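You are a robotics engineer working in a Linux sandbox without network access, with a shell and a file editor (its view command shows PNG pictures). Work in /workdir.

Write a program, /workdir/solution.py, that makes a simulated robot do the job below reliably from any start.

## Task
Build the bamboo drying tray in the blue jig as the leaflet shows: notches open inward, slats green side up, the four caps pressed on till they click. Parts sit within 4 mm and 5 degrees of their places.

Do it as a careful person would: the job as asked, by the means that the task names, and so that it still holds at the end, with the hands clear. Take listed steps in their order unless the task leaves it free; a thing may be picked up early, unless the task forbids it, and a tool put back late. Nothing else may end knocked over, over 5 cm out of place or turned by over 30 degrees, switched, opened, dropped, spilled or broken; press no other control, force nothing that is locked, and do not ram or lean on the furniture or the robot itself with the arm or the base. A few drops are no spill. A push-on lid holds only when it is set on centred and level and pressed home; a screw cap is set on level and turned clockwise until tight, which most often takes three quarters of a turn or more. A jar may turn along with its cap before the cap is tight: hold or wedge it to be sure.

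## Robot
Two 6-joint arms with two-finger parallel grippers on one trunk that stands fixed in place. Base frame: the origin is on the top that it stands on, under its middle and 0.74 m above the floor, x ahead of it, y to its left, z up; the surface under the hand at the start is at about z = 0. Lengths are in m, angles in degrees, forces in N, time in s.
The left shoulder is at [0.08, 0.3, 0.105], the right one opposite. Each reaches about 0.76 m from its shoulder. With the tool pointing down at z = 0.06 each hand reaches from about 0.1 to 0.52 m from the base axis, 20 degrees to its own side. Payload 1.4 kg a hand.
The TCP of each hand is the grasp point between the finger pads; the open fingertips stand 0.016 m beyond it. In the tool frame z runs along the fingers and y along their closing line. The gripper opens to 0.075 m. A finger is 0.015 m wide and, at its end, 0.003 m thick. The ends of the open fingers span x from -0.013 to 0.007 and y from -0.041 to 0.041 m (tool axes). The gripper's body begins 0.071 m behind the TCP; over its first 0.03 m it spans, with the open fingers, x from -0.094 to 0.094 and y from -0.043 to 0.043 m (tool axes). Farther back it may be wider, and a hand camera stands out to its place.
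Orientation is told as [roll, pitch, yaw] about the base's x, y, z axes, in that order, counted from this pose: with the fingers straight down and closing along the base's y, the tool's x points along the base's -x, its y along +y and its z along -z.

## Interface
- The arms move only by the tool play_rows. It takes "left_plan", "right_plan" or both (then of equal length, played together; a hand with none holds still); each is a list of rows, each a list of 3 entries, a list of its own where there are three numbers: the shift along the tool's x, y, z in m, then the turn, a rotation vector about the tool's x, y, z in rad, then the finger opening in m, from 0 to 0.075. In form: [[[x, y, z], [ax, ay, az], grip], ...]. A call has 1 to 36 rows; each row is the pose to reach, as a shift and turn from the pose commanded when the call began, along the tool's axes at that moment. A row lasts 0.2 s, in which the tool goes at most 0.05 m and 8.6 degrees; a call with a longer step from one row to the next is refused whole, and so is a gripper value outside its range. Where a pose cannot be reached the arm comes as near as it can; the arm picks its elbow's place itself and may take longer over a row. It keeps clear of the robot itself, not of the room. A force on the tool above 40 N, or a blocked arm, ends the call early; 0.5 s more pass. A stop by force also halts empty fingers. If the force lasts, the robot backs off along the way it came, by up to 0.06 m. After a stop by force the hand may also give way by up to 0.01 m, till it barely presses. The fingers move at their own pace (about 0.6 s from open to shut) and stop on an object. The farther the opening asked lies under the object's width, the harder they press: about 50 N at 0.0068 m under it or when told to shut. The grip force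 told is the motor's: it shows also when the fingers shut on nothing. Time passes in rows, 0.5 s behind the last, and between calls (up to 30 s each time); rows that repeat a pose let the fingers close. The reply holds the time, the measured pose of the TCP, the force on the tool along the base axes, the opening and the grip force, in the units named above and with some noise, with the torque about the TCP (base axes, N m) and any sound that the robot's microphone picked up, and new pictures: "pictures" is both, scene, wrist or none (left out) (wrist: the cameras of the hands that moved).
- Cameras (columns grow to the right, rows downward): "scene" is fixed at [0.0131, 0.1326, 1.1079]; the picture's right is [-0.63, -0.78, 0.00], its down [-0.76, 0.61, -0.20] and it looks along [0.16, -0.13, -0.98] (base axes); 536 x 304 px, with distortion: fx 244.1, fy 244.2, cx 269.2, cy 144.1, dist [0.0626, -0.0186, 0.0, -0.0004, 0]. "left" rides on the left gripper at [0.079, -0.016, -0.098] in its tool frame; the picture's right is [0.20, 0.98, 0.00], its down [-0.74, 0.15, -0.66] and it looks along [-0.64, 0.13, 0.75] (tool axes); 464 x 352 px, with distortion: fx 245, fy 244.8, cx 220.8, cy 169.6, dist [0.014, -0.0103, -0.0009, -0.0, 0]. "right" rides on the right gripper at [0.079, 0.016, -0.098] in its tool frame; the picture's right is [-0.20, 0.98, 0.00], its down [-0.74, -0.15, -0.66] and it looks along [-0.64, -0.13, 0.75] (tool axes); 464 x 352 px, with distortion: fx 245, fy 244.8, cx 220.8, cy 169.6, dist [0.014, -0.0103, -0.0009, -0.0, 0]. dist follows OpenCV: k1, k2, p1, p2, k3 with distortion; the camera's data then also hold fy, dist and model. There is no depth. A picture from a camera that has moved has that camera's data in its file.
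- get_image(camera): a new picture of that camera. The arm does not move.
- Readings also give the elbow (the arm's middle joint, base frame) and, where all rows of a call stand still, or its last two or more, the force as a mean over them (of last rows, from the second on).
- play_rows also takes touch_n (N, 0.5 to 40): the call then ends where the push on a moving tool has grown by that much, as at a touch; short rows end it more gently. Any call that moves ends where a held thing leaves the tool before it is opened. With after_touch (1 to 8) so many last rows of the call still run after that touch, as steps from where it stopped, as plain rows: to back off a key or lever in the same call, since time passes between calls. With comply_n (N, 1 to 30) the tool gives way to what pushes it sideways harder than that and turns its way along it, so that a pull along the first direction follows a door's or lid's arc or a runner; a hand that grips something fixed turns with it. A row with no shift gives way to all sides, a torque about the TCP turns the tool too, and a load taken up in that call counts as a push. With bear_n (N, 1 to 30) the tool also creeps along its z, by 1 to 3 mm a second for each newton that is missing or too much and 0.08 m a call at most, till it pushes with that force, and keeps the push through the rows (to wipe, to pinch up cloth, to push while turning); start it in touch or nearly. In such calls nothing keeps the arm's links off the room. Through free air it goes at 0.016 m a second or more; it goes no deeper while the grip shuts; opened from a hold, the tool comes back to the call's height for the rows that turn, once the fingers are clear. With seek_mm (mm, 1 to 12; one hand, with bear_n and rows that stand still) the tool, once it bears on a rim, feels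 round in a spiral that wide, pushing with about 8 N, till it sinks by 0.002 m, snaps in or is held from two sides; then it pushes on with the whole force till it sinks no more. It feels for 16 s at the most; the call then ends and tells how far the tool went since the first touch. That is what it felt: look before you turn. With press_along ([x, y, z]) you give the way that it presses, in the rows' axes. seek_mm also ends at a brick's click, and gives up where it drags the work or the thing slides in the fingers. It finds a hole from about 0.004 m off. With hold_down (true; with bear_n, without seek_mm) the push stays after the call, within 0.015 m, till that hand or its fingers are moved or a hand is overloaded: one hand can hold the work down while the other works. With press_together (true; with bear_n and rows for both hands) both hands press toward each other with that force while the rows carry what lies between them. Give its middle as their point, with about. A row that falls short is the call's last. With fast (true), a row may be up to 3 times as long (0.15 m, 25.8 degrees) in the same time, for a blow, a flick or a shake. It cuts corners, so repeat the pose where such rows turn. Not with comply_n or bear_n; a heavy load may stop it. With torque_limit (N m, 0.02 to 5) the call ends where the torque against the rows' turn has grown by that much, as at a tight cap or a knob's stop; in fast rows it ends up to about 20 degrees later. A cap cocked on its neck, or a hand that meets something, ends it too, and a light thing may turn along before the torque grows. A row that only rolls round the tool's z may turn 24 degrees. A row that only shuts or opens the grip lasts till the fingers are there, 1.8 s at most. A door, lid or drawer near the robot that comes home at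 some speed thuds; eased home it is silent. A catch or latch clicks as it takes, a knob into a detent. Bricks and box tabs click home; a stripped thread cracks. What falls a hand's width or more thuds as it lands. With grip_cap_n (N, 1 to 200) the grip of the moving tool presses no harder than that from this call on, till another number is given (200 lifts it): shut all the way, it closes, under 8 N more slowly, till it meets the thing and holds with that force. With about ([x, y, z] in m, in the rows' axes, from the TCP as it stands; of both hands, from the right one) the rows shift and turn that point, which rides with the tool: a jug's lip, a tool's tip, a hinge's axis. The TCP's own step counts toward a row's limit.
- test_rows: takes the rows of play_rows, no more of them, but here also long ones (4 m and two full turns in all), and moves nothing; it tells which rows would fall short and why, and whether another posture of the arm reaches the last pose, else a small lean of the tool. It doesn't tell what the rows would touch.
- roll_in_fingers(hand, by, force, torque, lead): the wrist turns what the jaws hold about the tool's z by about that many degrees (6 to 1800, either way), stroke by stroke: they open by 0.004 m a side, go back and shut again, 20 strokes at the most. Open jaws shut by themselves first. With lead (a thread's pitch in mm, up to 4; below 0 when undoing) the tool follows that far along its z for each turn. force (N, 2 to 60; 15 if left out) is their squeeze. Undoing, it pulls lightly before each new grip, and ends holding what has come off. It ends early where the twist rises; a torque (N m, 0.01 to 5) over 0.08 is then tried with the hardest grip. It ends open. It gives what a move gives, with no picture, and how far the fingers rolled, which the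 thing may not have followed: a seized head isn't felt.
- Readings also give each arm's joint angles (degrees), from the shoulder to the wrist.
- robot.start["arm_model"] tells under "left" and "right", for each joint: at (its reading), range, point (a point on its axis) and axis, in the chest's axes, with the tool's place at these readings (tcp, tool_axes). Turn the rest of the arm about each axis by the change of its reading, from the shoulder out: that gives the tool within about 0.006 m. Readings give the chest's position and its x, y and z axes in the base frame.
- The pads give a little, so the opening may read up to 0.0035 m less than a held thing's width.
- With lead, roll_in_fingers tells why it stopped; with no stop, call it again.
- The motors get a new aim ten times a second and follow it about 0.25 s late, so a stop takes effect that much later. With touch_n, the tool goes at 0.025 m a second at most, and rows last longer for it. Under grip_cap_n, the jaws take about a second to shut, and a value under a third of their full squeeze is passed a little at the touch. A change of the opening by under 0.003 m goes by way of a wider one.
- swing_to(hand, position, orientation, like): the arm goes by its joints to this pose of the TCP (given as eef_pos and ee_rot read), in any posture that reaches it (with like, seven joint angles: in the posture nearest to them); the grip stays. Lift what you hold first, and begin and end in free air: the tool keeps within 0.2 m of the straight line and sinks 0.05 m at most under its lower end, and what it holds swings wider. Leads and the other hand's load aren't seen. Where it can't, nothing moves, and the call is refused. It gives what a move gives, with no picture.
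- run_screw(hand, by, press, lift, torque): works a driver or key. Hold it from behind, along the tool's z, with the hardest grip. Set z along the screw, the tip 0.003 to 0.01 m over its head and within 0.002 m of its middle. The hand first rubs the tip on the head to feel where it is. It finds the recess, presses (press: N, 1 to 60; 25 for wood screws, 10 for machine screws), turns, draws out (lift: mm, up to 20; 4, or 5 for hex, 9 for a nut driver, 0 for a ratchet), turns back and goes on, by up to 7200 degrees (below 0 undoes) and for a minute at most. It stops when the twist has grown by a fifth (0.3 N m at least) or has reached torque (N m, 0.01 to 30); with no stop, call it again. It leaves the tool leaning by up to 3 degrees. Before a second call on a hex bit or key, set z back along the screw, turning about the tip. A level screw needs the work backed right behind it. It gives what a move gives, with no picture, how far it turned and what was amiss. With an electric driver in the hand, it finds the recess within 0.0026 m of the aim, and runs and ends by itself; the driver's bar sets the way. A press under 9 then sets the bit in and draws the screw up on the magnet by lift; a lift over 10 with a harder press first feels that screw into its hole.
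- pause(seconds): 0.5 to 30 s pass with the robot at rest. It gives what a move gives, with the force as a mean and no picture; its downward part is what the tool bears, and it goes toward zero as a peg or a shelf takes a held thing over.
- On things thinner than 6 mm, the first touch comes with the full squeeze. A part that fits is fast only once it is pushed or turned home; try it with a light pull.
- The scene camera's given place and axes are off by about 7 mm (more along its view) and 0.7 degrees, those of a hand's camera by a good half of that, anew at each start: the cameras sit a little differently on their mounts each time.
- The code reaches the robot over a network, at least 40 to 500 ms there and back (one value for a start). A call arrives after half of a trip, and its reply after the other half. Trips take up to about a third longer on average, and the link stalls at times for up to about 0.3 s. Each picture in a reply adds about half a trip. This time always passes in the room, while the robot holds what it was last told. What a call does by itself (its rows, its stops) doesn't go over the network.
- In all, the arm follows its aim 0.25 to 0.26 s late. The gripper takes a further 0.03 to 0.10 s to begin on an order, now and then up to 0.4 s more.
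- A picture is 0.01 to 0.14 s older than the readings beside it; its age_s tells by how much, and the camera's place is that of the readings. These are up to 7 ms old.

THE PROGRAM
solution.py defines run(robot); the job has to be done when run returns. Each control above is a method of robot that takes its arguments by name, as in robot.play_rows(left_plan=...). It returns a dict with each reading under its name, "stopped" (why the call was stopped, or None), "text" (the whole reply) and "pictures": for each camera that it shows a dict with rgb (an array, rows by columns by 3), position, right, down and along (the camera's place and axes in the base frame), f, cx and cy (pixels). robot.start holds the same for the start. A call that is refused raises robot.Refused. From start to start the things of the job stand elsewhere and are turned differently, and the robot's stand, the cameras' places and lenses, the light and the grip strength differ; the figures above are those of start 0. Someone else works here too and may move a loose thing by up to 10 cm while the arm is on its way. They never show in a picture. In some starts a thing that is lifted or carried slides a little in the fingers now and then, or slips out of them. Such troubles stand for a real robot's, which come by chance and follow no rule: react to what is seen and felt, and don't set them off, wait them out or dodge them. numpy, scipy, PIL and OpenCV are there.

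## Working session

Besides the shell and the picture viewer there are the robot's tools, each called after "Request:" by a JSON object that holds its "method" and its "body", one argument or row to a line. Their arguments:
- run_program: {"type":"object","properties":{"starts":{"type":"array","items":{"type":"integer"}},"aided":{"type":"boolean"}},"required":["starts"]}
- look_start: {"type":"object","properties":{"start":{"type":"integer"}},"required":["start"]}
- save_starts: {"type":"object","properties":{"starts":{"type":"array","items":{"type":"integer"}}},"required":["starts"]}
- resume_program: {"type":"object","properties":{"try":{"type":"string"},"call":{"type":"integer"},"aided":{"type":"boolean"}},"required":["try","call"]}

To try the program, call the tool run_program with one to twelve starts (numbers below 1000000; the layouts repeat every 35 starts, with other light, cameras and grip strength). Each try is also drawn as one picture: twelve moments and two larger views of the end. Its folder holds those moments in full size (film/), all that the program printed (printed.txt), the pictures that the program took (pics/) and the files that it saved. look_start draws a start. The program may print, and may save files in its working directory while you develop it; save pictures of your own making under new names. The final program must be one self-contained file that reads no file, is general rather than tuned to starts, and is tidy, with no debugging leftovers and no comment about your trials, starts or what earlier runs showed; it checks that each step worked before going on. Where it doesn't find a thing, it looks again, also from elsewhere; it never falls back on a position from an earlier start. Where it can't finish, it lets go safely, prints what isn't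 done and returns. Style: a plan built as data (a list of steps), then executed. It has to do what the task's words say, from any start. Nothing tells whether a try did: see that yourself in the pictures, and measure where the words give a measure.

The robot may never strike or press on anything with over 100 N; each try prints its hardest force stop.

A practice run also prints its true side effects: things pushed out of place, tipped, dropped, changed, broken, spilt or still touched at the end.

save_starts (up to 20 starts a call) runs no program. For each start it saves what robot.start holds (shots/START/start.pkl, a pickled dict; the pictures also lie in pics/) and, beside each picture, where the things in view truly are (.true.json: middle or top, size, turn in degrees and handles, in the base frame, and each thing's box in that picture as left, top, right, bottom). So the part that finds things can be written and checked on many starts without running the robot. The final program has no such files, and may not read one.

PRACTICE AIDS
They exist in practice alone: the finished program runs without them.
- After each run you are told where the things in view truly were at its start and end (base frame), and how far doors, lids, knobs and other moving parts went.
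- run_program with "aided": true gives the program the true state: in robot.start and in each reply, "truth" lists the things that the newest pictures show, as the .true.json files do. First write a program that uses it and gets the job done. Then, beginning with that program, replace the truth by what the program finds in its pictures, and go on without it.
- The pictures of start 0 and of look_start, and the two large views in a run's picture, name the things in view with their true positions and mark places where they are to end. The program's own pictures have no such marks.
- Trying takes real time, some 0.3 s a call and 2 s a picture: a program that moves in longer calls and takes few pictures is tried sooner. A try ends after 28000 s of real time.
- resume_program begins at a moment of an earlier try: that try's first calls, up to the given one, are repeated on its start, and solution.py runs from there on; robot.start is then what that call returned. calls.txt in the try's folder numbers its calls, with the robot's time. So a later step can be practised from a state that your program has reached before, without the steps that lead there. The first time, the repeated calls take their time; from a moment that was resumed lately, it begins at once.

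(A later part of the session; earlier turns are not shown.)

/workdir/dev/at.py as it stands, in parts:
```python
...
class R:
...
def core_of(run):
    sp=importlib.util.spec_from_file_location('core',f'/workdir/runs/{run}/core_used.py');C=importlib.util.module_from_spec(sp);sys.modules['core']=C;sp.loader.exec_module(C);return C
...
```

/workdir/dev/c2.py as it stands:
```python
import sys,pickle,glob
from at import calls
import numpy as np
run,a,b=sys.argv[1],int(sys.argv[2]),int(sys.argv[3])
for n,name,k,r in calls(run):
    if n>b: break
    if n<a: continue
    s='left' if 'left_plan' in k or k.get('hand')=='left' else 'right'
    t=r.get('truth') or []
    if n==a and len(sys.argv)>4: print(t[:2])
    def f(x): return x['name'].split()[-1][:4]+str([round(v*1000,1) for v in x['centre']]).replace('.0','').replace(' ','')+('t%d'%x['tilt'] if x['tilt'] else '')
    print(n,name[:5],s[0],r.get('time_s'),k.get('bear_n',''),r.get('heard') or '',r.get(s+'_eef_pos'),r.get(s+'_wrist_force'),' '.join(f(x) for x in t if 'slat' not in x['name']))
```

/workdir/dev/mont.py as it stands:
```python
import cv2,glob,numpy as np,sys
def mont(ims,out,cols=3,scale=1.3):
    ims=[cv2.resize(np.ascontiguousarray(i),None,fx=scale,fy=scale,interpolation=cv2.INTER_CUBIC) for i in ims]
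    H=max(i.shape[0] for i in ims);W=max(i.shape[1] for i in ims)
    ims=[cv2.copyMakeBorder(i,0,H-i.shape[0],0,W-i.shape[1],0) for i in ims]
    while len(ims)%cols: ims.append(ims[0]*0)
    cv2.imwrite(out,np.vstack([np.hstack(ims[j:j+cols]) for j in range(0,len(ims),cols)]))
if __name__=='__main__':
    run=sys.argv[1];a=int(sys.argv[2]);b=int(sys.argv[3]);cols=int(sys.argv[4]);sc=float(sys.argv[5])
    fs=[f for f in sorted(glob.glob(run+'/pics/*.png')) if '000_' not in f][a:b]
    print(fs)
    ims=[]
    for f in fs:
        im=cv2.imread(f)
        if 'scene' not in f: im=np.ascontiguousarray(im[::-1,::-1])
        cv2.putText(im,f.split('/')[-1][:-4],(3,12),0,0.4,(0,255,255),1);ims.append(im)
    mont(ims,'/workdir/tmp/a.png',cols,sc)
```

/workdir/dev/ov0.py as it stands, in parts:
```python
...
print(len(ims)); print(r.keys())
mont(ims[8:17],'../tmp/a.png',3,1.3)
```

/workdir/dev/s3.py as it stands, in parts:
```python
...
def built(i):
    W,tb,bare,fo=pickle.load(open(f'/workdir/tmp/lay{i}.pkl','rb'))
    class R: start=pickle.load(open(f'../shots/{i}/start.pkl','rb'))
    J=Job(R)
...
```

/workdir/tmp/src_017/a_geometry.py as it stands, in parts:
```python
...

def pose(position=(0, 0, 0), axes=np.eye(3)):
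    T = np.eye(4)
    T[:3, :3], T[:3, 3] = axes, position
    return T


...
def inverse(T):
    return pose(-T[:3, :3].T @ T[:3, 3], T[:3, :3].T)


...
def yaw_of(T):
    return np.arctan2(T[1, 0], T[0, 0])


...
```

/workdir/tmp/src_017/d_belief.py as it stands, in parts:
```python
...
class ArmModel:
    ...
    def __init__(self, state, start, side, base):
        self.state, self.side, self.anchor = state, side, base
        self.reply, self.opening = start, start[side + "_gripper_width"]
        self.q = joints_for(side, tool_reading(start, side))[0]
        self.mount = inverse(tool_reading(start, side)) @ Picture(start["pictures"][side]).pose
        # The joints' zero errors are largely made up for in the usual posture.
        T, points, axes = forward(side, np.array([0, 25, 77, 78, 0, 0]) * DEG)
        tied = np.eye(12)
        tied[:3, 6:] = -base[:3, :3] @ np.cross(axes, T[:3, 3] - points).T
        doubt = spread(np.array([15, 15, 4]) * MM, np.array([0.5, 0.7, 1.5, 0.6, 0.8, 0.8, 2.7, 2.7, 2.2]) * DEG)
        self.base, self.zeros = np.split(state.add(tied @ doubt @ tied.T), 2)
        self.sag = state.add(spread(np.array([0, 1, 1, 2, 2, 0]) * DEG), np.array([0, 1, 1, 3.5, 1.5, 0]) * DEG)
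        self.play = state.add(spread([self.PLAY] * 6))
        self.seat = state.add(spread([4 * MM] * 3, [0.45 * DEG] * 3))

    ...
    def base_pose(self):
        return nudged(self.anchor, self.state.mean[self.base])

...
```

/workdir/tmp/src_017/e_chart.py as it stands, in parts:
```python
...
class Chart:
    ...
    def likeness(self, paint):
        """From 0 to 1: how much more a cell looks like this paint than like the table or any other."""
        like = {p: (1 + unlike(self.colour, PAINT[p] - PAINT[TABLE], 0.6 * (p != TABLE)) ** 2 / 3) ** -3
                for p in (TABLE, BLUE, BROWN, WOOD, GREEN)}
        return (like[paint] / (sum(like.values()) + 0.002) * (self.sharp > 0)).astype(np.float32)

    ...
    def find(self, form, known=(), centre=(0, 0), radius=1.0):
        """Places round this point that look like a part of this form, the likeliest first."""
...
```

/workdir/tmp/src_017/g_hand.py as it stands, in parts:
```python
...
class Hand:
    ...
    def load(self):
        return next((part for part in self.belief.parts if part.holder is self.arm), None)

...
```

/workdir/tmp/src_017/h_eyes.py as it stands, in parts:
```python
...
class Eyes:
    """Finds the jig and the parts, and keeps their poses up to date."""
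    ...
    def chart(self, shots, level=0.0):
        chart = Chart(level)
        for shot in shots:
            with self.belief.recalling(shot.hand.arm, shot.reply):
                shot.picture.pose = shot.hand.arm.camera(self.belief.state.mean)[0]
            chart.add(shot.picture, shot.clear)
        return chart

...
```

View /workdir/tmp/a.png

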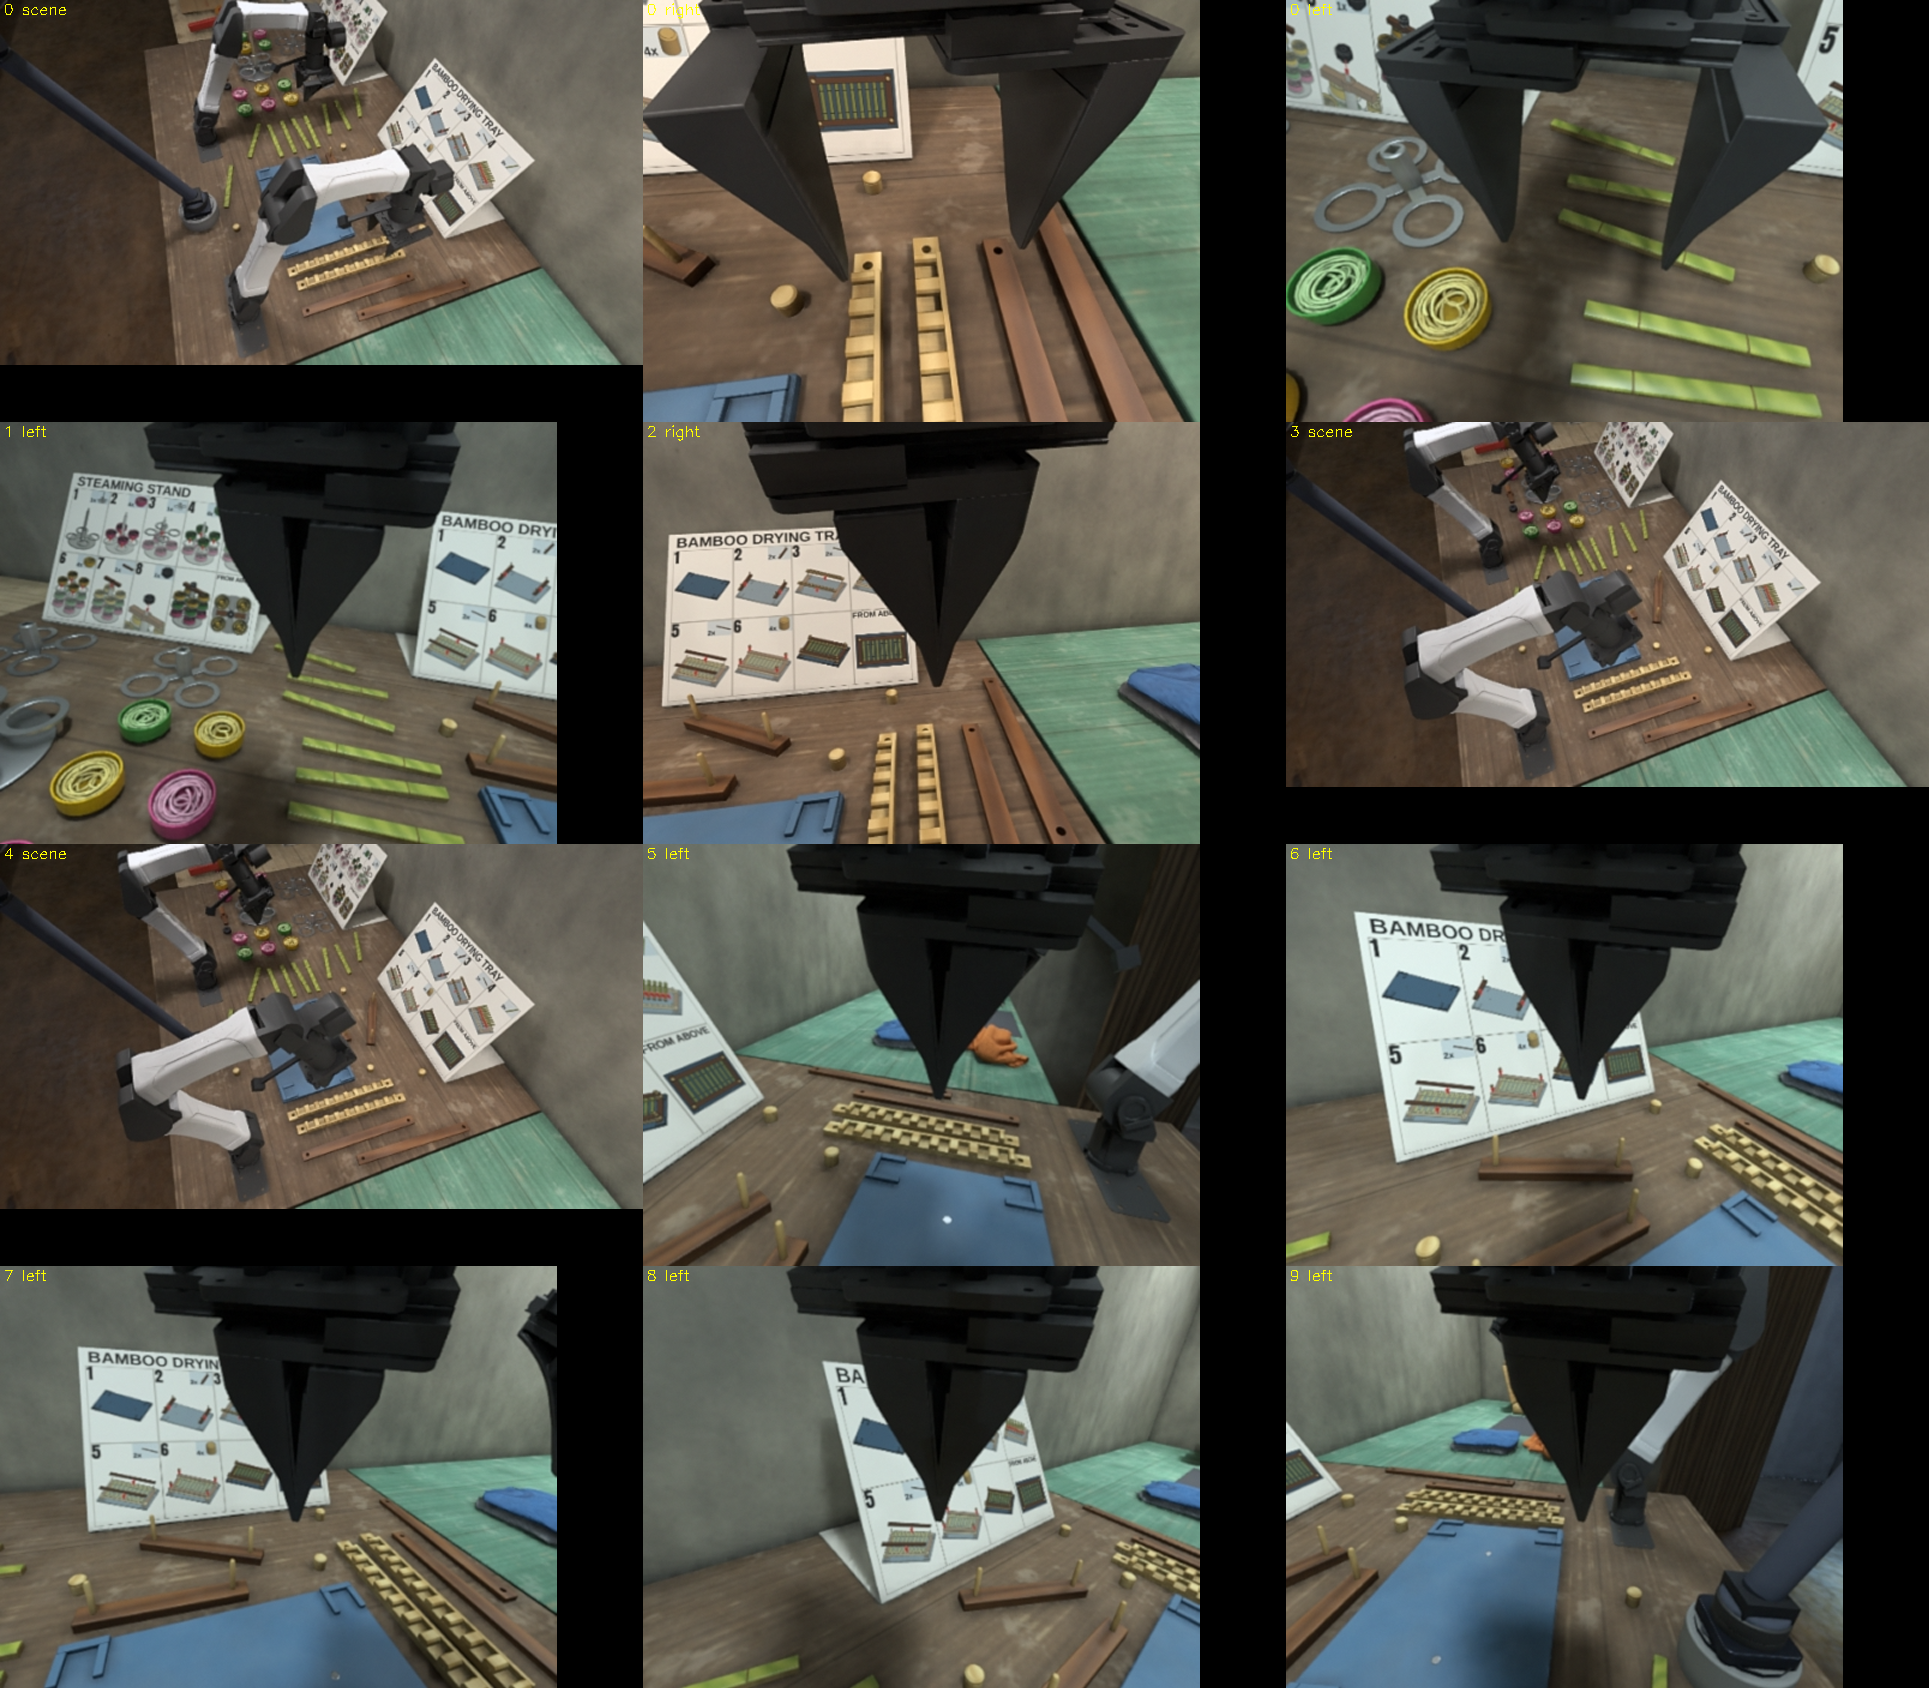

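```bash
cd /workdir; sed -n 80,240p src/d_belief.py; cd dev; cat > j1.py <<'EOF'
from at import *
import cv2
run=sys.argv[1];C=core_of(run);C.log=lambda *a,**k:None
r=R(run,0,int(sys.argv[2]));print('scene at',r.start['pictures']['scene']['position'])
fj=C.Eyes.find_jig;ims=[]
def find_jig(self,chart):
    a=self.belief.arms['right'];print('call',r.n,'origin was',C.inverse(a.base_pose())[:2,3].round(3),round(C.yaw_of(C.inverse(a.base_pose()))/C.DEG))
    for T in chart.find(C.UPRIGHT['jig']): T=C.inverse(a.base_pose())@T;print('  found',T[:2,3].round(3),round(C.yaw_of(T)/C.DEG))
    ims.append(np.hstack([(chart.likeness(C.BLUE)*200+55*(chart.sharp>0)).astype(np.uint8)[::-1,::-1]]))
    return fj(self,chart)
C.Eyes.find_jig=find_jig
ln=C.Eyes.learn
def learn(self,shot,*a,**k):
    f=ln(self,shot,*a,**k);print('   learn',r.n,round(f.overall,2),[v[1] for v in f.scores.values()]);return f
C.Eyes.learn=learn
try: C.run(r)
except End: pass
cv2.imwrite('../tmp/a.png',np.vstack(ims[:3]))
EOF
python3 j1.py 017_start40 44
```

```text
        return T, change

    def joints(self, T):
        """The joint readings that put the tool at these poses, and the least room left to any limit."""
        T = inverse(self.base_pose()) @ T
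        q, bent = joints_for(self.side, T)
        q = q - (self.joint_errors(q, self.state.mean) if q.ndim == 1 else self.state.mean[self.zeros])
        room = np.minimum(np.minimum(q - LIMITS[:, 0], LIMITS[:, 1] - q).min(-1), 4 * body_gap(self.side, q, T))
        return q, np.minimum(room, np.minimum(bent, q[..., 2] - BEND) - 10 * DEG)

    def tool_at(self, q):
        return self.base_pose() @ forward(self.side, q + self.joint_errors(q, self.state.mean))[0]

    def bodies(self, tool):
        jaws = [tool @ pose((0, s * self.opening / 2, 0)) for s in (1, -1)]
        return [*zip(FINGERS[self.side], jaws), (PALM, tool)]


class Part:
    """A part's pose: in the jig's frame, or in the tool's frame while a hand holds it."""

    def __init__(self, state, kind):
        self.state, self.kind, self.at = state, kind, state.add(np.zeros((6, 6)))
        self.form, self.anchor, self.holder, self.slot = UPRIGHT[kind], None, None, None
        self.firm, self.held_up, self.failed, self.as_taken = True, 0, [], None

    def put(self, T, doubt, holder=None, form=None):
        self.anchor, self.holder, self.form = T, holder, form or self.form
        self.state.reset(self.at, doubt)

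    def forget(self):
        self.slot = None
        self.put(None, np.zeros((6, 6)))

    def loosen(self, doubt):
        self.state.loosen(self.at, doubt)

    def own_pose(self, x=None):
        return nudged(self.anchor, (self.state.mean if x is None else x)[self.at])

    def placed(self, x):
        frame, change = self.holder.tool(x) if self.holder else (np.eye(4), np.zeros((6, len(x))))
        T = frame @ self.own_pose(x)
        change[:, self.at] = twists(T[:3, 3], frame[:3, :3])
        return T, change

    @property
    def pose(self):
        return self.placed(self.state.mean)[0]

    def miss(self, T):
        """How far each end is from where it would be in this pose."""
        return apply(self.pose, self.form.ends) - apply(T, self.form.ends)


@dataclass(eq=False)
class Fit:
    mean: np.ndarray
    cov: np.ndarray
    scores: dict
    overall: float

    def score(self, part):
        """The share of this part's edges that the picture shows."""
        score, count = self.scores.get(part, (0, 0))
        return score * count / (count + 2) if part else self.overall


class Belief:
    def __init__(self, start, base):
        self.state = Filter()
        self.arms = {side: ArmModel(self.state, start, side, base) for side in SHOULDER}
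        self.stock = [Part(self.state, kind) for kind, count in COUNT.items() for _ in range(count)]
        self.stock[0].anchor = np.eye(4)

    @property
    def parts(self):
        """The parts whose places are known."""
        return [part for part in self.stock if part.anchor is not None]

    def missing(self, kind):
        return [part for part in self.stock if part.anchor is None and part.kind == kind]

    @contextmanager
    def supposing(self):
        """What is assumed and learnt inside is forgotten afterwards."""
        mean, cov = self.state.mean.copy(), self.state.cov.copy()
        kept = [(part.anchor, part.form) for part in self.stock]
        yield
        self.state.mean, self.state.cov = mean, cov
        for part, (anchor, form) in zip(self.stock, kept):
            part.anchor, part.form = anchor, form

    @contextmanager
    def recalling(self, arm, reply):
        """Inside, the arm stands as it did at this reply."""
        now = arm.reply
        arm.read(reply)
        yield
        arm.read(now)

    def view(self, arm, picture, x):
        """Puts the camera where the state says; gives the bodies, and how each moves against the camera."""
        picture.pose, camera_change = arm.camera(x)
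        rows = [(part.form.shape, *part.placed(x)) for part in self.parts]
        for each in [arm] + [part.holder for part in self.parts if part.holder not in (None, arm)]:
            tool, change = each.tool(x)
            rows += [(*body, change) for body in each.bodies(tool)]
        picture.bodies = [row[:2] for row in rows]
        return picture.bodies, np.array([row[2] for row in rows]) - camera_change

    def fit(self, arm, picture, fingers=False):
        """Fits the state to a hand's picture, from coarse to fine.  Nothing is changed yet."""
        mean, cov, count = self.state.mean, self.state.cov, len(self.parts)
        wanted = (count, count + 1) if fingers else range(count)
        x, shrink = mean.copy(), 1.0
        bodies, changes = self.view(arm, picture, x)
        picture.balance(bodies)
        for _ in range(5):
            edges = Edges(picture, bodies, wanted)
            if len(edges.body) < 15:
                return Fit(mean, cov, {}, 0.0)
            moved, gain = edges.measure(bodies)
            relative = changes @ cov @ changes.transpose(0, 2, 1)
            doubt = np.sqrt(np.abs(np.einsum("ni,nij,nj->n", gain, relative[edges.body], gain)))
            widest = shrink * np.percentile(doubt, 97)
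            edges.search(int(np.clip(2.5 * widest + 2, 3, 60)))
            members = edges.body == np.arange(len(bodies))[:, None]
            for _ in range(5):
                blur = np.hypot(shrink * doubt, 0.7)
                gap, weight = edges.match(moved, blur)
                scores = members @ weight / np.maximum(members.sum(1), 1)
                trust = np.clip((scores - 0.15) / 0.25, 0, 1) * 0.3 / np.sqrt(1 + members.sum(1) / 200)
                weighted = gain * (weight * trust[edges.body] / blur ** 2)[:, None]
                info = (members @ (weighted[:, :, None] * gain[:, None]).reshape(-1, 36)).reshape(-1, 6, 6)
                stacked = changes.reshape(-1, len(x))
                info = stacked.T @ (info @ changes).reshape(-1, len(x))
                pull = stacked.T @ (members @ (weighted * gap[:, None])).ravel()
                after = np.linalg.solve(np.eye(len(x)) + cov @ info, cov)
                x = mean + after @ (pull + info @ (x - mean))
                bodies, changes = self.view(arm, picture, x)
                moved, gain = edges.measure(bodies)
                shrink *= 0.72
            if widest < 2.5:
                break
        weight = edges.match(moved, np.full(len(moved), 0.7))[1]
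        log("", picture.__dict__.update(edges=edges), quiet=True)
        scores = {part: (weight[seen].mean(), seen.sum()) for part, seen in zip(self.parts, members) if seen.any()}
        return Fit(x, (after + after.T) / 2, scores, weight.mean())

    def accept(self, fit):
        self.state.mean, self.state.cov = fit.mean.copy(), fit.cov.copy()
        for part in self.parts:
            part.anchor = part.own_pose()
            self.state.mean[part.at] = 0


scene at [ 0.1365 -0.6426  0.8866]
call 3 origin was [ 0.3 -0.1] 0
  found [ 0.692 -0.596] 2
  found [ 0.514 -0.594] 174
  found [ 0.354 -0.53 ] 80
   learn 5 0.0 []
   learn 6 0.0 []
   learn 7 0.0 []
   learn 8 0.0 []
   learn 9 0.0 []
   learn 10 0.0 []
   learn 11 0.0 []
While trying to find the parts: the left camera does not find the jig
   learn 14 0.02 [np.int64(288)]
   learn 15 0.0 [np.int64(112)]
   learn 16 0.21 [np.int64(354)]
   learn 17 0.19 [np.int64(286)]
   learn 18 0.04 [np.int64(269)]
   learn 19 0.05 [np.int64(269)]
   learn 20 0.55 [np.int64(65)]
   learn 21 0.35 [np.int64(68)]
call 21 origin was [ 0.678 -0.601] 1
  found [ 0.43  -0.737] 91
  found [ 0.312 -0.491] 157
   learn 24 0.0 []
   learn 25 0.0 []
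   learn 26 0.0 []
   learn 27 0.0 []
   learn 28 0.0 []
   learn 29 0.0 []
   learn 30 0.0 []
While trying to find the parts: the left camera does not find the jig
call 32 origin was [ 0.424 -0.748] 91
While trying to find the parts: the jig is not to be seen
   learn 36 0.0 []
   learn 37 0.0 []
   learn 38 0.0 []
   learn 39 0.0 []
   learn 40 0.0 []
   learn 41 0.0 []
   learn 42 0.0 []
   learn 43 0.0 []
call 43 origin was [ 0.424 -0.748] 91
While trying to find the parts: the jig is not to be seen
```

View /workdir/tmp/a.png

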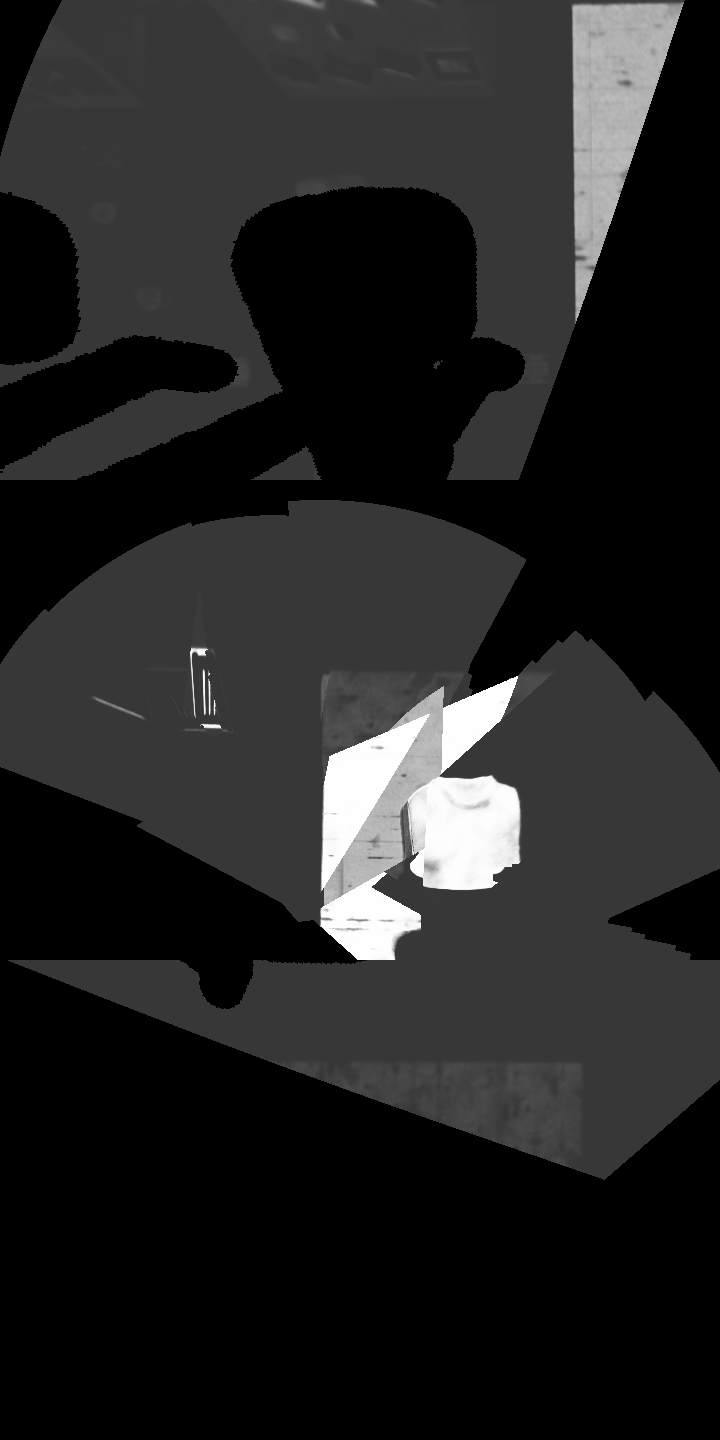

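Request:
{"method": "save_starts", "body": {
  "starts": [70,71,72,73,74,75,76,77,78,79,80,81,82,83,84,85,86,87,88,89]
}}

```text
shots/70: start.pkl, pics/000_scene.true.json, pics/000_right.true.json, pics/000_left.true.json
shots/71: start.pkl, pics/000_scene.true.json, pics/000_right.true.json, pics/000_left.true.json
shots/72: start.pkl, pics/000_scene.true.json, pics/000_right.true.json, pics/000_left.true.json
shots/73: start.pkl, pics/000_scene.true.json, pics/000_right.true.json, pics/000_left.true.json
shots/74: start.pkl, pics/000_scene.true.json, pics/000_right.true.json, pics/000_left.true.json
shots/75: start.pkl, pics/000_scene.true.json, pics/000_right.true.json, pics/000_left.true.json
shots/76: start.pkl, pics/000_scene.true.json, pics/000_right.true.json, pics/000_left.true.json
shots/77: start.pkl, pics/000_scene.true.json, pics/000_right.true.json, pics/000_left.true.json
shots/78: start.pkl, pics/000_scene.true.json, pics/000_right.true.json, pics/000_left.true.json
shots/79: start.pkl, pics/000_scene.true.json, pics/000_right.true.json, pics/000_left.true.json
shots/80: start.pkl, pics/000_scene.true.json, pics/000_right.true.json, pics/000_left.true.json
shots/81: start.pkl, pics/000_scene.true.json, pics/000_right.true.json, pics/000_left.true.json
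shots/82: start.pkl, pics/000_scene.true.json, pics/000_right.true.json, pics/000_left.true.json
shots/83: start.pkl, pics/000_scene.true.json, pics/000_right.true.json, pics/000_left.true.json
shots/84: start.pkl, pics/000_scene.true.json, pics/000_right.true.json, pics/000_left.true.json
shots/85: start.pkl, pics/000_scene.true.json, pics/000_right.true.json, pics/000_left.true.json
shots/86: start.pkl, pics/000_scene.true.json, pics/000_right.true.json, pics/000_left.true.json
shots/87: start.pkl, pics/000_scene.true.json, pics/000_right.true.json, pics/000_left.true.json
shots/88: start.pkl, pics/000_scene.true.json, pics/000_right.true.json, pics/000_left.true.json
shots/89: start.pkl, pics/000_scene.true.json, pics/000_right.true.json, pics/000_left.true.json
```

```bash
cd /workdir/dev; cat > j2.py <<'EOF'
import pickle,glob,numpy as np,cv2
from mont import mont
ims=[]
for d in sorted(glob.glob('../shots/*'),key=lambda d:int(d.split('/')[-1])):
    s=pickle.load(open(d+'/start.pkl','rb'));p=s['pictures']['scene'];n=int(d.split('/')[-1])
    print(n,np.round(p['position'],2),round(p['f']),np.asarray(p['rgb']).shape[:2],end=' | ' if n%3!=2 else '\n')
    if n>=70: im=np.ascontiguousarray(np.asarray(p['rgb'])[:,:,::-1]);im=cv2.resize(im,(400,227));cv2.putText(im,str(n),(3,14),0,0.5,(0,255,255),1);ims.append(im)
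mont(ims,'../tmp/a.png',4,1)
EOF
python3 j2.py
```

```text
0 [0.01 0.13 1.11] 244 (304, 536) | 1 [ 0.22 -0.01  1.08] 361 (304, 536) | 2 [ 0.09 -0.08  1.06] 351 (304, 536)
3 [0.13 0.03 1.17] 318 (304, 536) | 4 [-0.51  0.82  0.49] 422 (304, 536) | 5 [0.01 0.01 1.08] 371 (304, 536)
6 [0.1  0.1  1.14] 250 (304, 536) | 7 [ 0.2  -0.12  1.1 ] 381 (304, 536) | 8 [ 0.16 -0.16  1.11] 363 (304, 536)
9 [0.07 0.24 1.15] 323 (304, 536) | 10 [0.15 0.2  1.12] 373 (304, 536) | 11 [ 0.1  -0.05  1.13] 350 (304, 536)
12 [ 0.03 -0.06  1.07] 372 (304, 536) | 13 [ 0.07 -0.02  1.05] 393 (304, 536) | 14 [0.09 0.2  1.13] 295 (304, 536)
15 [0.09 0.02 1.09] 406 (304, 536) | 16 [0.18 0.28 1.1 ] 358 (304, 536) | 17 [0.1  0.13 1.05] 290 (304, 536)
18 [0.18 0.11 1.07] 290 (304, 536) | 19 [ 0.21 -0.28  1.09] 331 (304, 536) | 20 [ 0.11 -0.51  1.12] 346 (304, 536)
21 [ 0.02 -0.1   1.09] 390 (304, 536) | 22 [ 0.15 -0.01  1.05] 363 (304, 536) | 23 [0.15 0.01 1.09] 312 (304, 536)
24 [-0.   -0.4   1.35] 422 (304, 536) | 25 [ 0.19 -0.49  1.13] 316 (304, 536) | 26 [0.1  0.2  1.15] 327 (304, 536)
27 [0.16 0.02 1.1 ] 372 (304, 536) | 28 [ 0.07 -0.    1.06] 385 (304, 536) | 29 [-0.05  0.18  1.08] 281 (304, 536)
30 [-0.01  0.25  1.08] 347 (304, 536) | 31 [ 0.11 -0.14  1.1 ] 407 (304, 536) | 32 [ 0.17 -0.09  1.08] 378 (304, 536)
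33 [ 0.22 -0.04  1.08] 354 (304, 536) | 34 [ 0.04 -0.48  1.35] 422 (304, 536) | 70 [0.09 0.22 1.09] 329 (304, 536) | 71 [ 0.03 -0.04  1.02] 388 (304, 536)
72 [0.21 0.02 1.1 ] 320 (304, 536) | 73 [ 0.13 -0.04  1.19] 323 (304, 536) | 74 [0.02 0.02 1.39] 422 (304, 536)
75 [-0.24  0.86  0.94] 422 (304, 536) | 76 [0.16 0.14 1.14] 201 (304, 536) | 77 [ 0.19 -0.12  1.1 ] 381 (304, 536)
78 [ 0.15 -0.36  1.08] 364 (304, 536) | 79 [ 0.02 -0.29  1.15] 404 (304, 536) | 80 [ 0.12 -0.04  1.17] 370 (304, 536)
81 [ 0.16 -0.23  1.15] 294 (304, 536) | 82 [ 0.14 -0.07  1.1 ] 352 (304, 536) | 83 [0.06 0.04 1.04] 358 (304, 536)
84 [0.14 0.22 1.12] 369 (304, 536) | 85 [0.18 0.12 1.1 ] 305 (304, 536) | 86 [ 0.13 -0.19  1.17] 367 (304, 536)
87 [ 0.14 -0.16  1.09] 377 (304, 536) | 88 [0.07 0.03 1.05] 333 (304, 536) | 89 [0.14 0.15 1.07] 325 (304, 536)
```

View /workdir/tmp/a.png

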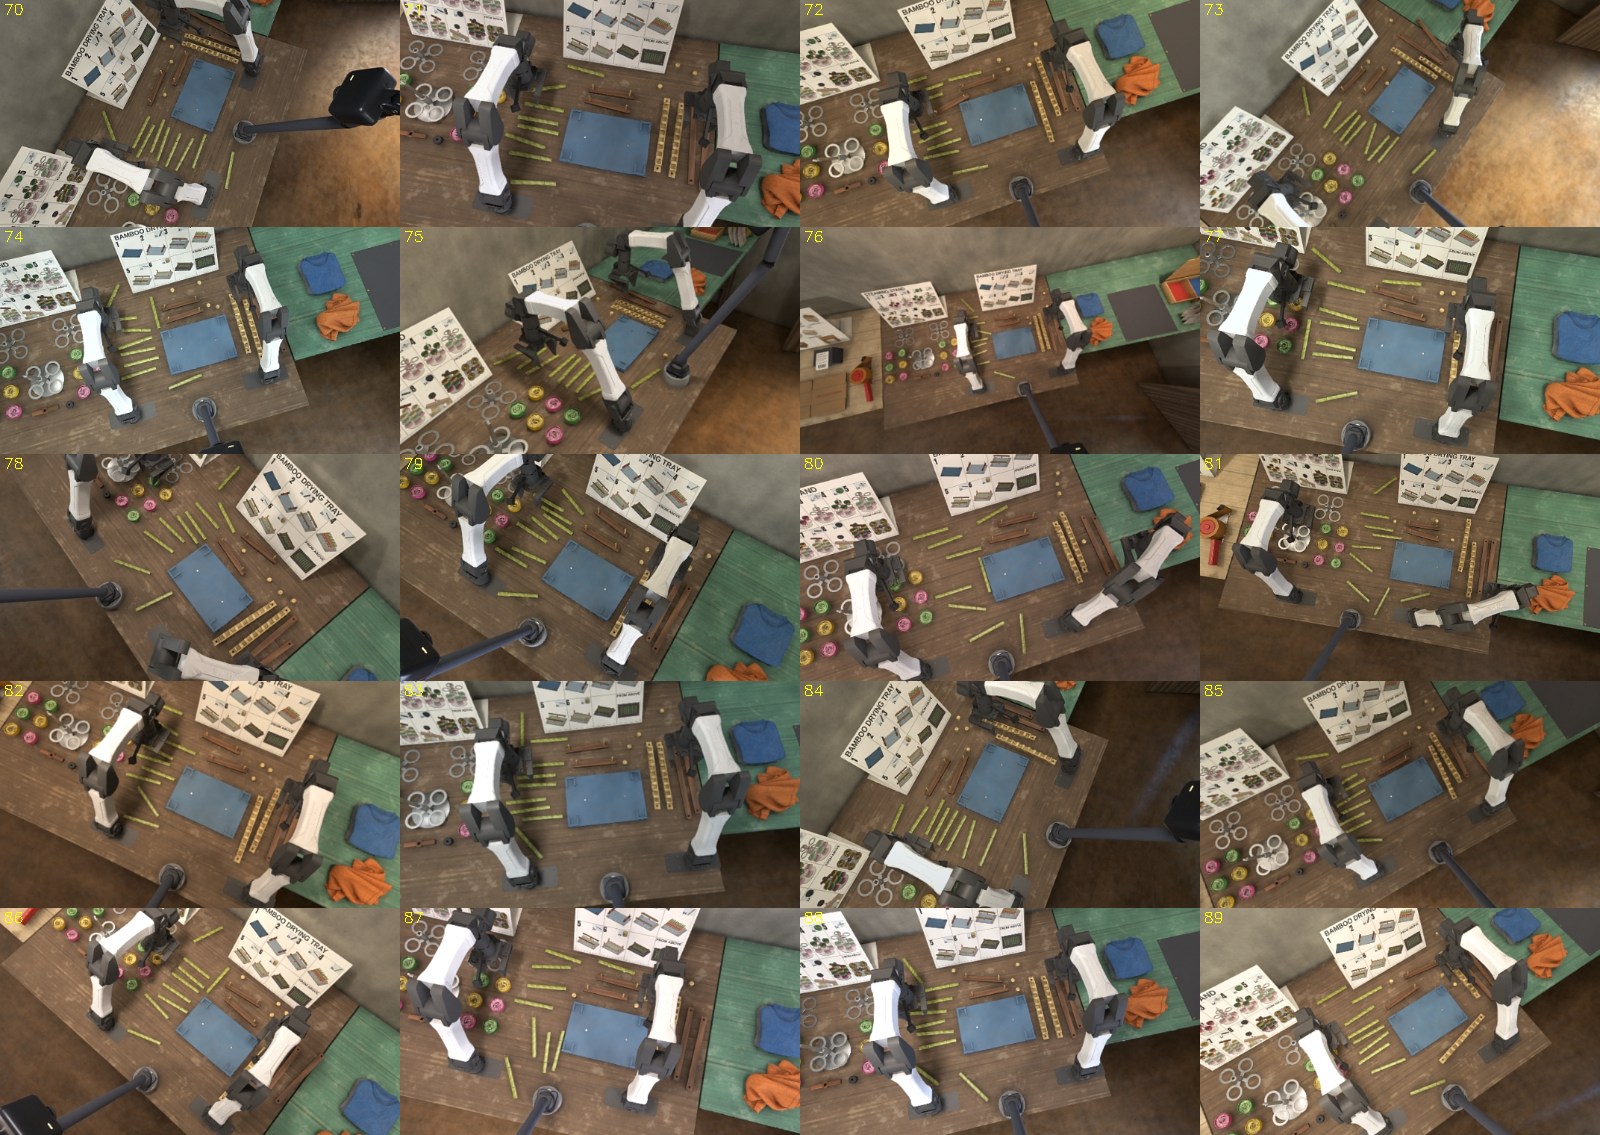

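```bash
cd /workdir; awk '/STEP 5/{f=1} f' runs/017_start35/log.txt | grep -E "STEP|fit the.*:|PRINT|FOUND|width|in hand|laid|meeting|ends" | cut -c1-190 | head -120; cd dev; python3 c2.py 017_start35 0 1000 | awk '{print $1,$2,$3,$4,$0}' | grep -o "^[0-9]* \|rail\[[^ ]*" | tr '\n' ' ' | sed 's/ \([0-9]\+\)  /\n\1 /g' | awk '{k=$2 $3; if(k!=p) print; p=k}' | head -60
```

```text
  81    383   509| STEP 5 fit the rail at x = -0.072, y = +0.000 of the jig
  81    383   511| fit the rail at x = -0.072, y = +0.000 of the jig: fit right cost 7.5 form 0 tilt 0 at 0.116 opening 0.035 from [ 0.05  -0.209  0.   ]
  83    394   523|    ends [0.64 0.52]
  85    400   531|   width 0.0213
  86    403   537|    in hand [ 0.1 -0.2 -0.3  0.1 -0.2  0.1]
  88    413   559|    in hand [ 0.   0.   0.1 -0.   0.  -0. ]
  89    419   571|    in hand [-0. -0.  0.  0. -0. -0.]
  92    432   599|    in hand [ 0.  -0.1 -0.   0.  -0.   0. ]
  93    437   610|    in hand [-0.  0.  0.  0. -0. -0.]
  95    446   629|    in hand [ 0. -0. -0.  0. -0. -0.]
  96    451   641|    in hand [-0.   0.   0.1  0.  -0.  -0. ]
  98    460   658|    in hand [ 0.  0. -0.  0. -0. -0.]
  99    465   670|    in hand [-0.  0.  0.  0. -0. -0.]
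 101    474   690|    in hand [ 0.  0. -0.  0. -0. -0.]
 104    486   712| PRINT While trying to fit the rail at x = -0.072, y = +0.000 of the jig: the right arm was stopped: stopped in row 35 (right hand): the held thing left the tool; the comma
 105    488   714| PRINT While trying to fit the rail at x = -0.072, y = +0.000 of the jig: the rail has slipped out of the fingers
 396   2464  4109|   FOUND
 396   2464  4111| fit the rail at x = -0.072, y = +0.000 of the jig: hand over right cost 1.1 form 3 tilt 20 at 0.112 opening 0.035 from [-0.036 -0.085  0.038]
 397   2500  4150| PRINT While trying to fit the rail at x = -0.072, y = +0.000 of the jig: the rail lies otherwise than it did
 397   2500  4151| fit the rail at x = -0.072, y = +0.000 of the jig: hand over right cost 0.5 form 3 tilt 0 at 0.020 opening 0.035 from [-0.045 -0.083  0.038]
 399   2508  4163|    ends [0.52 0.52]
 399   2508  4163| PRINT While trying to fit the rail at x = -0.072, y = +0.000 of the jig: the rail lies otherwise than it did
 399   2508  4164| fit the rail at x = -0.072, y = +0.000 of the jig: hand over right cost 0.4 form 3 tilt 0 at 0.020 opening 0.035 from [-0.043 -0.083  0.04 ]
 401   2517  4175|    ends [0.67 0.68]
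 401   2517  4175| PRINT While trying to fit the rail at x = -0.072, y = +0.000 of the jig: the rail lies otherwise than it did
 401   2517  4175| fit the rail at x = -0.072, y = +0.000 of the jig: hand over right cost 0.4 form 3 tilt 0 at 0.020 opening 0.035 from [-0.044 -0.082  0.043]
 403   2525  4187|    ends [0.7  0.75]
 403   2525  4187| PRINT While trying to fit the rail at x = -0.072, y = +0.000 of the jig: the rail lies otherwise than it did
 403   2525  4188| fit the rail at x = -0.072, y = +0.000 of the jig: hand over right cost 0.4 form 3 tilt 0 at -0.020 opening 0.035 from [-0.044 -0.081  0.045]
 405   2533  4199|    ends [0.75 0.69]
 407   2540  4206|   width 0.0214
 408   2542  4212|    in hand [ 0.5  0.  -4.4  0.1  2.2  0.1]
 408   2542  4212| PRINT While trying to fit the rail at x = -0.072, y = +0.000 of the jig: the rail does not sit in the fingers as it was taken
 410   2551  4224|    in hand [ 0.2  0.1 -0.3  0.2  0.1 -0. ]
 411   2556  4234|    in hand [ 0.1 -0.  -0.1  0.1  0.  -0. ]
 411   2556  4234|   laid [[2.0, -0.2, 5.0], [2.0, -0.6, 2.4]]
 413   2561  4240| fit the rail at x = -0.072, y = +0.000 of the jig: hand over right cost 0.3 form 3 tilt 20 at 0.005 opening 0.035 from [ 0.088 -0.224  0.   ]
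 415   2571  4251|    ends [0.85 0.83]
 417   2577  4257|   width 0.0211
 418   2580  4261|    in hand [-3.4 -0.1  4.  -0.3  0.2 -0.2]
 418   2580  4261| PRINT While trying to fit the rail at x = -0.072, y = +0.000 of the jig: the rail does not sit in the fingers as it was taken
 420   2587  4273|    in hand [-0.1 -0.   0.1  0.   0.  -0. ]
 421   2592  4280|    in hand [-0.2 -0.   0.1  0.   0.2 -0. ]
 421   2592  4280|   laid [[0.2, 0.6, -0.6], [0.3, 1.3, 1.0]]
 423   2596  4285| fit the rail at x = -0.072, y = +0.000 of the jig: hand over right cost 0.4 form 3 tilt 10 at -0.019 opening 0.035 from [ 0.098 -0.225 -0.   ]
 425   2606  4294|    ends [0.85 0.85]
 428   2614  4302|   width 0.0215
 429   2617  4306|    in hand [-0.3 -0.1 -0.2 -0.1  0.2 -0. ]
 429   2617  4306|   meeting 0.09308823812227734 [[-0.93, -0.18, 0.33, 0.02], [0.32, 0.05, 0.95, 0.09], [-0.19, 0.98, 0.01, 0.22], [0.0, 0.0, 0.0, 1.0]] [[-0.98, 0.0, 0.17, 0.02], [0.0, 1.0,
 430   2625  4319|    in hand [-0.  0.  0.  0.  0.  0.]
 436   2656  4364|   width 0.0212
 442   2681  4398|    in hand [-1.3  0.4  3.3 -0.3 -0.4  0.1]
 443   2688  4407|    in hand [-0.   0.  -0.  -0.1  0.1  0. ]
 443   2688  4407|   laid [[-2.6, -0.5, -1.0], [1.7, -0.4, -0.7]]
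 445   2693  4415| fit the rail at x = -0.072, y = +0.000 of the jig: fit left cost 0.5 form 0 tilt 20 at -0.075 opening 0.035 from [ 0.241  0.2   -0.   ]
 447   2703  4428|    ends [0.56 0.69]
 447   2703  4428| PRINT While trying to fit the rail at x = -0.072, y = +0.000 of the jig: the rail lies otherwise than it did
 447   2703  4428| fit the rail at x = -0.072, y = +0.000 of the jig: fit left cost 3.7 form 0 tilt 10 at 0.019 opening 0.035 from [ 0.241  0.2   -0.001]
 450   2721  4447|    ends [0.63 0.48]
 452   2728  4454|   width 0.0214
 453   2731  4460|    in hand [-0.7  0.1 -0.   0.2  0.1  0.2]
 455   2742  4478|    in hand [ 0.1  0.1  1.7 -0.1 -2.2 -0.3]
 456   2748  4487|    in hand [ 0.  -0.  -0.   0.   0.1 -0. ]
 460   2764  4515|    in hand [ 0.  -0.  -0.1  0.  -0.1 -0. ]
 461   2768  4523|    in hand [-0. -0.  0.  0. -0. -0.]
 462   2772  4532|    in hand [ 0.  -0.  -0.1  0.  -0.2 -0. ]
 463   2777  4540|    in hand [-0.   0.  -0.   0.  -0.1 -0. ]
 464   2781  4549|    in hand [-0.   0.   0.1  0.   0.2 -0. ]
 465   2786  4558|    in hand [ 0. -0. -0.  0.  0. -0.]
 466   2791  4570|    in hand [-0.   0.  -0.   0.   0.1 -0. ]
 470   2804  4585| STEP 6 check the rails
    save(job,R,f'ckpt_{k:02d}_call{R.n}_t{R.t:.1f}.pkl');log('STEP',k,step);return co(job,step)
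    shots = self.eyes.tour(np.vstack([apply(part.pose, part.form.ends) for part in parts]), 3, 0.7)
0  rail[281,-314,9] rail[284,-356,9]
69 rail[281,-314,9] rail[285,-357,9]
70 rail[281,-314,9] rail[283,-357,29]t1
71 rail[281,-314,9] rail[308,-108,95]t1
72 rail[281,-314,9] rail[303,-105,78]
73 rail[281,-314,9] rail[302,-105,79]
74 rail[281,-314,9] rail[303,-104,79]
75 rail[281,-314,9] rail[303,-104,67]
76 rail[281,-314,9] rail[303,-104,52]t1
77 rail[281,-314,9] rail[304,-104,36]t1
78 rail[281,-314,9] rail[304,-104,35]
86 rail[282,-314,28] rail[304,-104,35]
87 rail[166,-105,98] rail[304,-104,35]
88 rail[161,-107,91] rail[304,-104,35]
89 rail[160,-107,77] rail[304,-104,35]
91 rail[161,-106,77] rail[304,-104,35]
92 rail[161,-104,78]t1 rail[304,-104,35]
93 rail[159,-105,76]t1 rail[304,-104,35]
94 rail[161,-105,77] rail[304,-104,35]
95 rail[162,-105,78]t1 rail[304,-104,35]
96 rail[159,-106,77]t1 rail[304,-104,35]
97 rail[161,-106,78] rail[304,-104,35]
98 rail[162,-105,78]t2 rail[304,-104,35]
99 rail[159,-105,77] rail[304,-104,35]
100 rail[161,-105,78] rail[304,-104,35]
101 rail[162,-105,77]t1 rail[304,-104,35]
102 rail[163,-105,77]t1 rail[304,-104,35]
103 rail[189,-185,59]t176 rail[304,-104,35]
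220 rail[190,-185,59]t176 rail[304,-104,35]
274 rail[190,-184,59]t176 rail[304,-104,35]
407 rail[190,-185,59]t176 rail[304,-104,35]
408 rail[190,-185,80]t176 rail[304,-104,35]
410 rail[318,-330,28]t179 rail[304,-104,35]
411 rail[319,-330,12]t179 rail[304,-104,35]
412 rail[319,-329,9]t180 rail[304,-104,35]
417 rail[319,-330,9]t180 rail[304,-104,35]
418 rail[317,-329,26]t179 rail[304,-104,35]
420 rail[325,-332,25]t179 rail[304,-104,35]
421 rail[325,-332,9]t180 rail[304,-104,35]
422 rail[326,-329,9]t180 rail[304,-104,35]
429 rail[324,-329,28]t179 rail[304,-104,35]
430 rail[236,-9,214]t92 rail[304,-104,35]
431 rail[235,-9,214]t92 rail[304,-104,35]
432 rail[235,-9,213]t92 rail[304,-104,35]
436 rail[235,-9,212]t92 rail[304,-104,35]
441 rail[427,88,102]t10 rail[304,-104,35]
442 rail[474,93,20]t1 rail[304,-104,35]
443 rail[473,94,9] rail[304,-104,35]
453 rail[474,93,28] rail[304,-104,35]
454 rail[162,-105,94]t2 rail[304,-104,35]
455 rail[162,-106,87]t2 rail[304,-104,35]
456 rail[158,-105,77]t1 rail[304,-104,35]
457 rail[159,-106,76] rail[304,-104,35]
458 rail[158,-107,79] rail[304,-104,35]
459 rail[159,-106,78] rail[304,-104,35]
460 rail[159,-108,73]t1 rail[304,-105,36]
461 rail[159,-105,80] rail[304,-105,35]
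462 rail[159,-108,73]t1 rail[303,-106,35]
463 rail[159,-106,80] rail[303,-105,35]
464 rail[159,-105,67] rail[303,-106,35]
```

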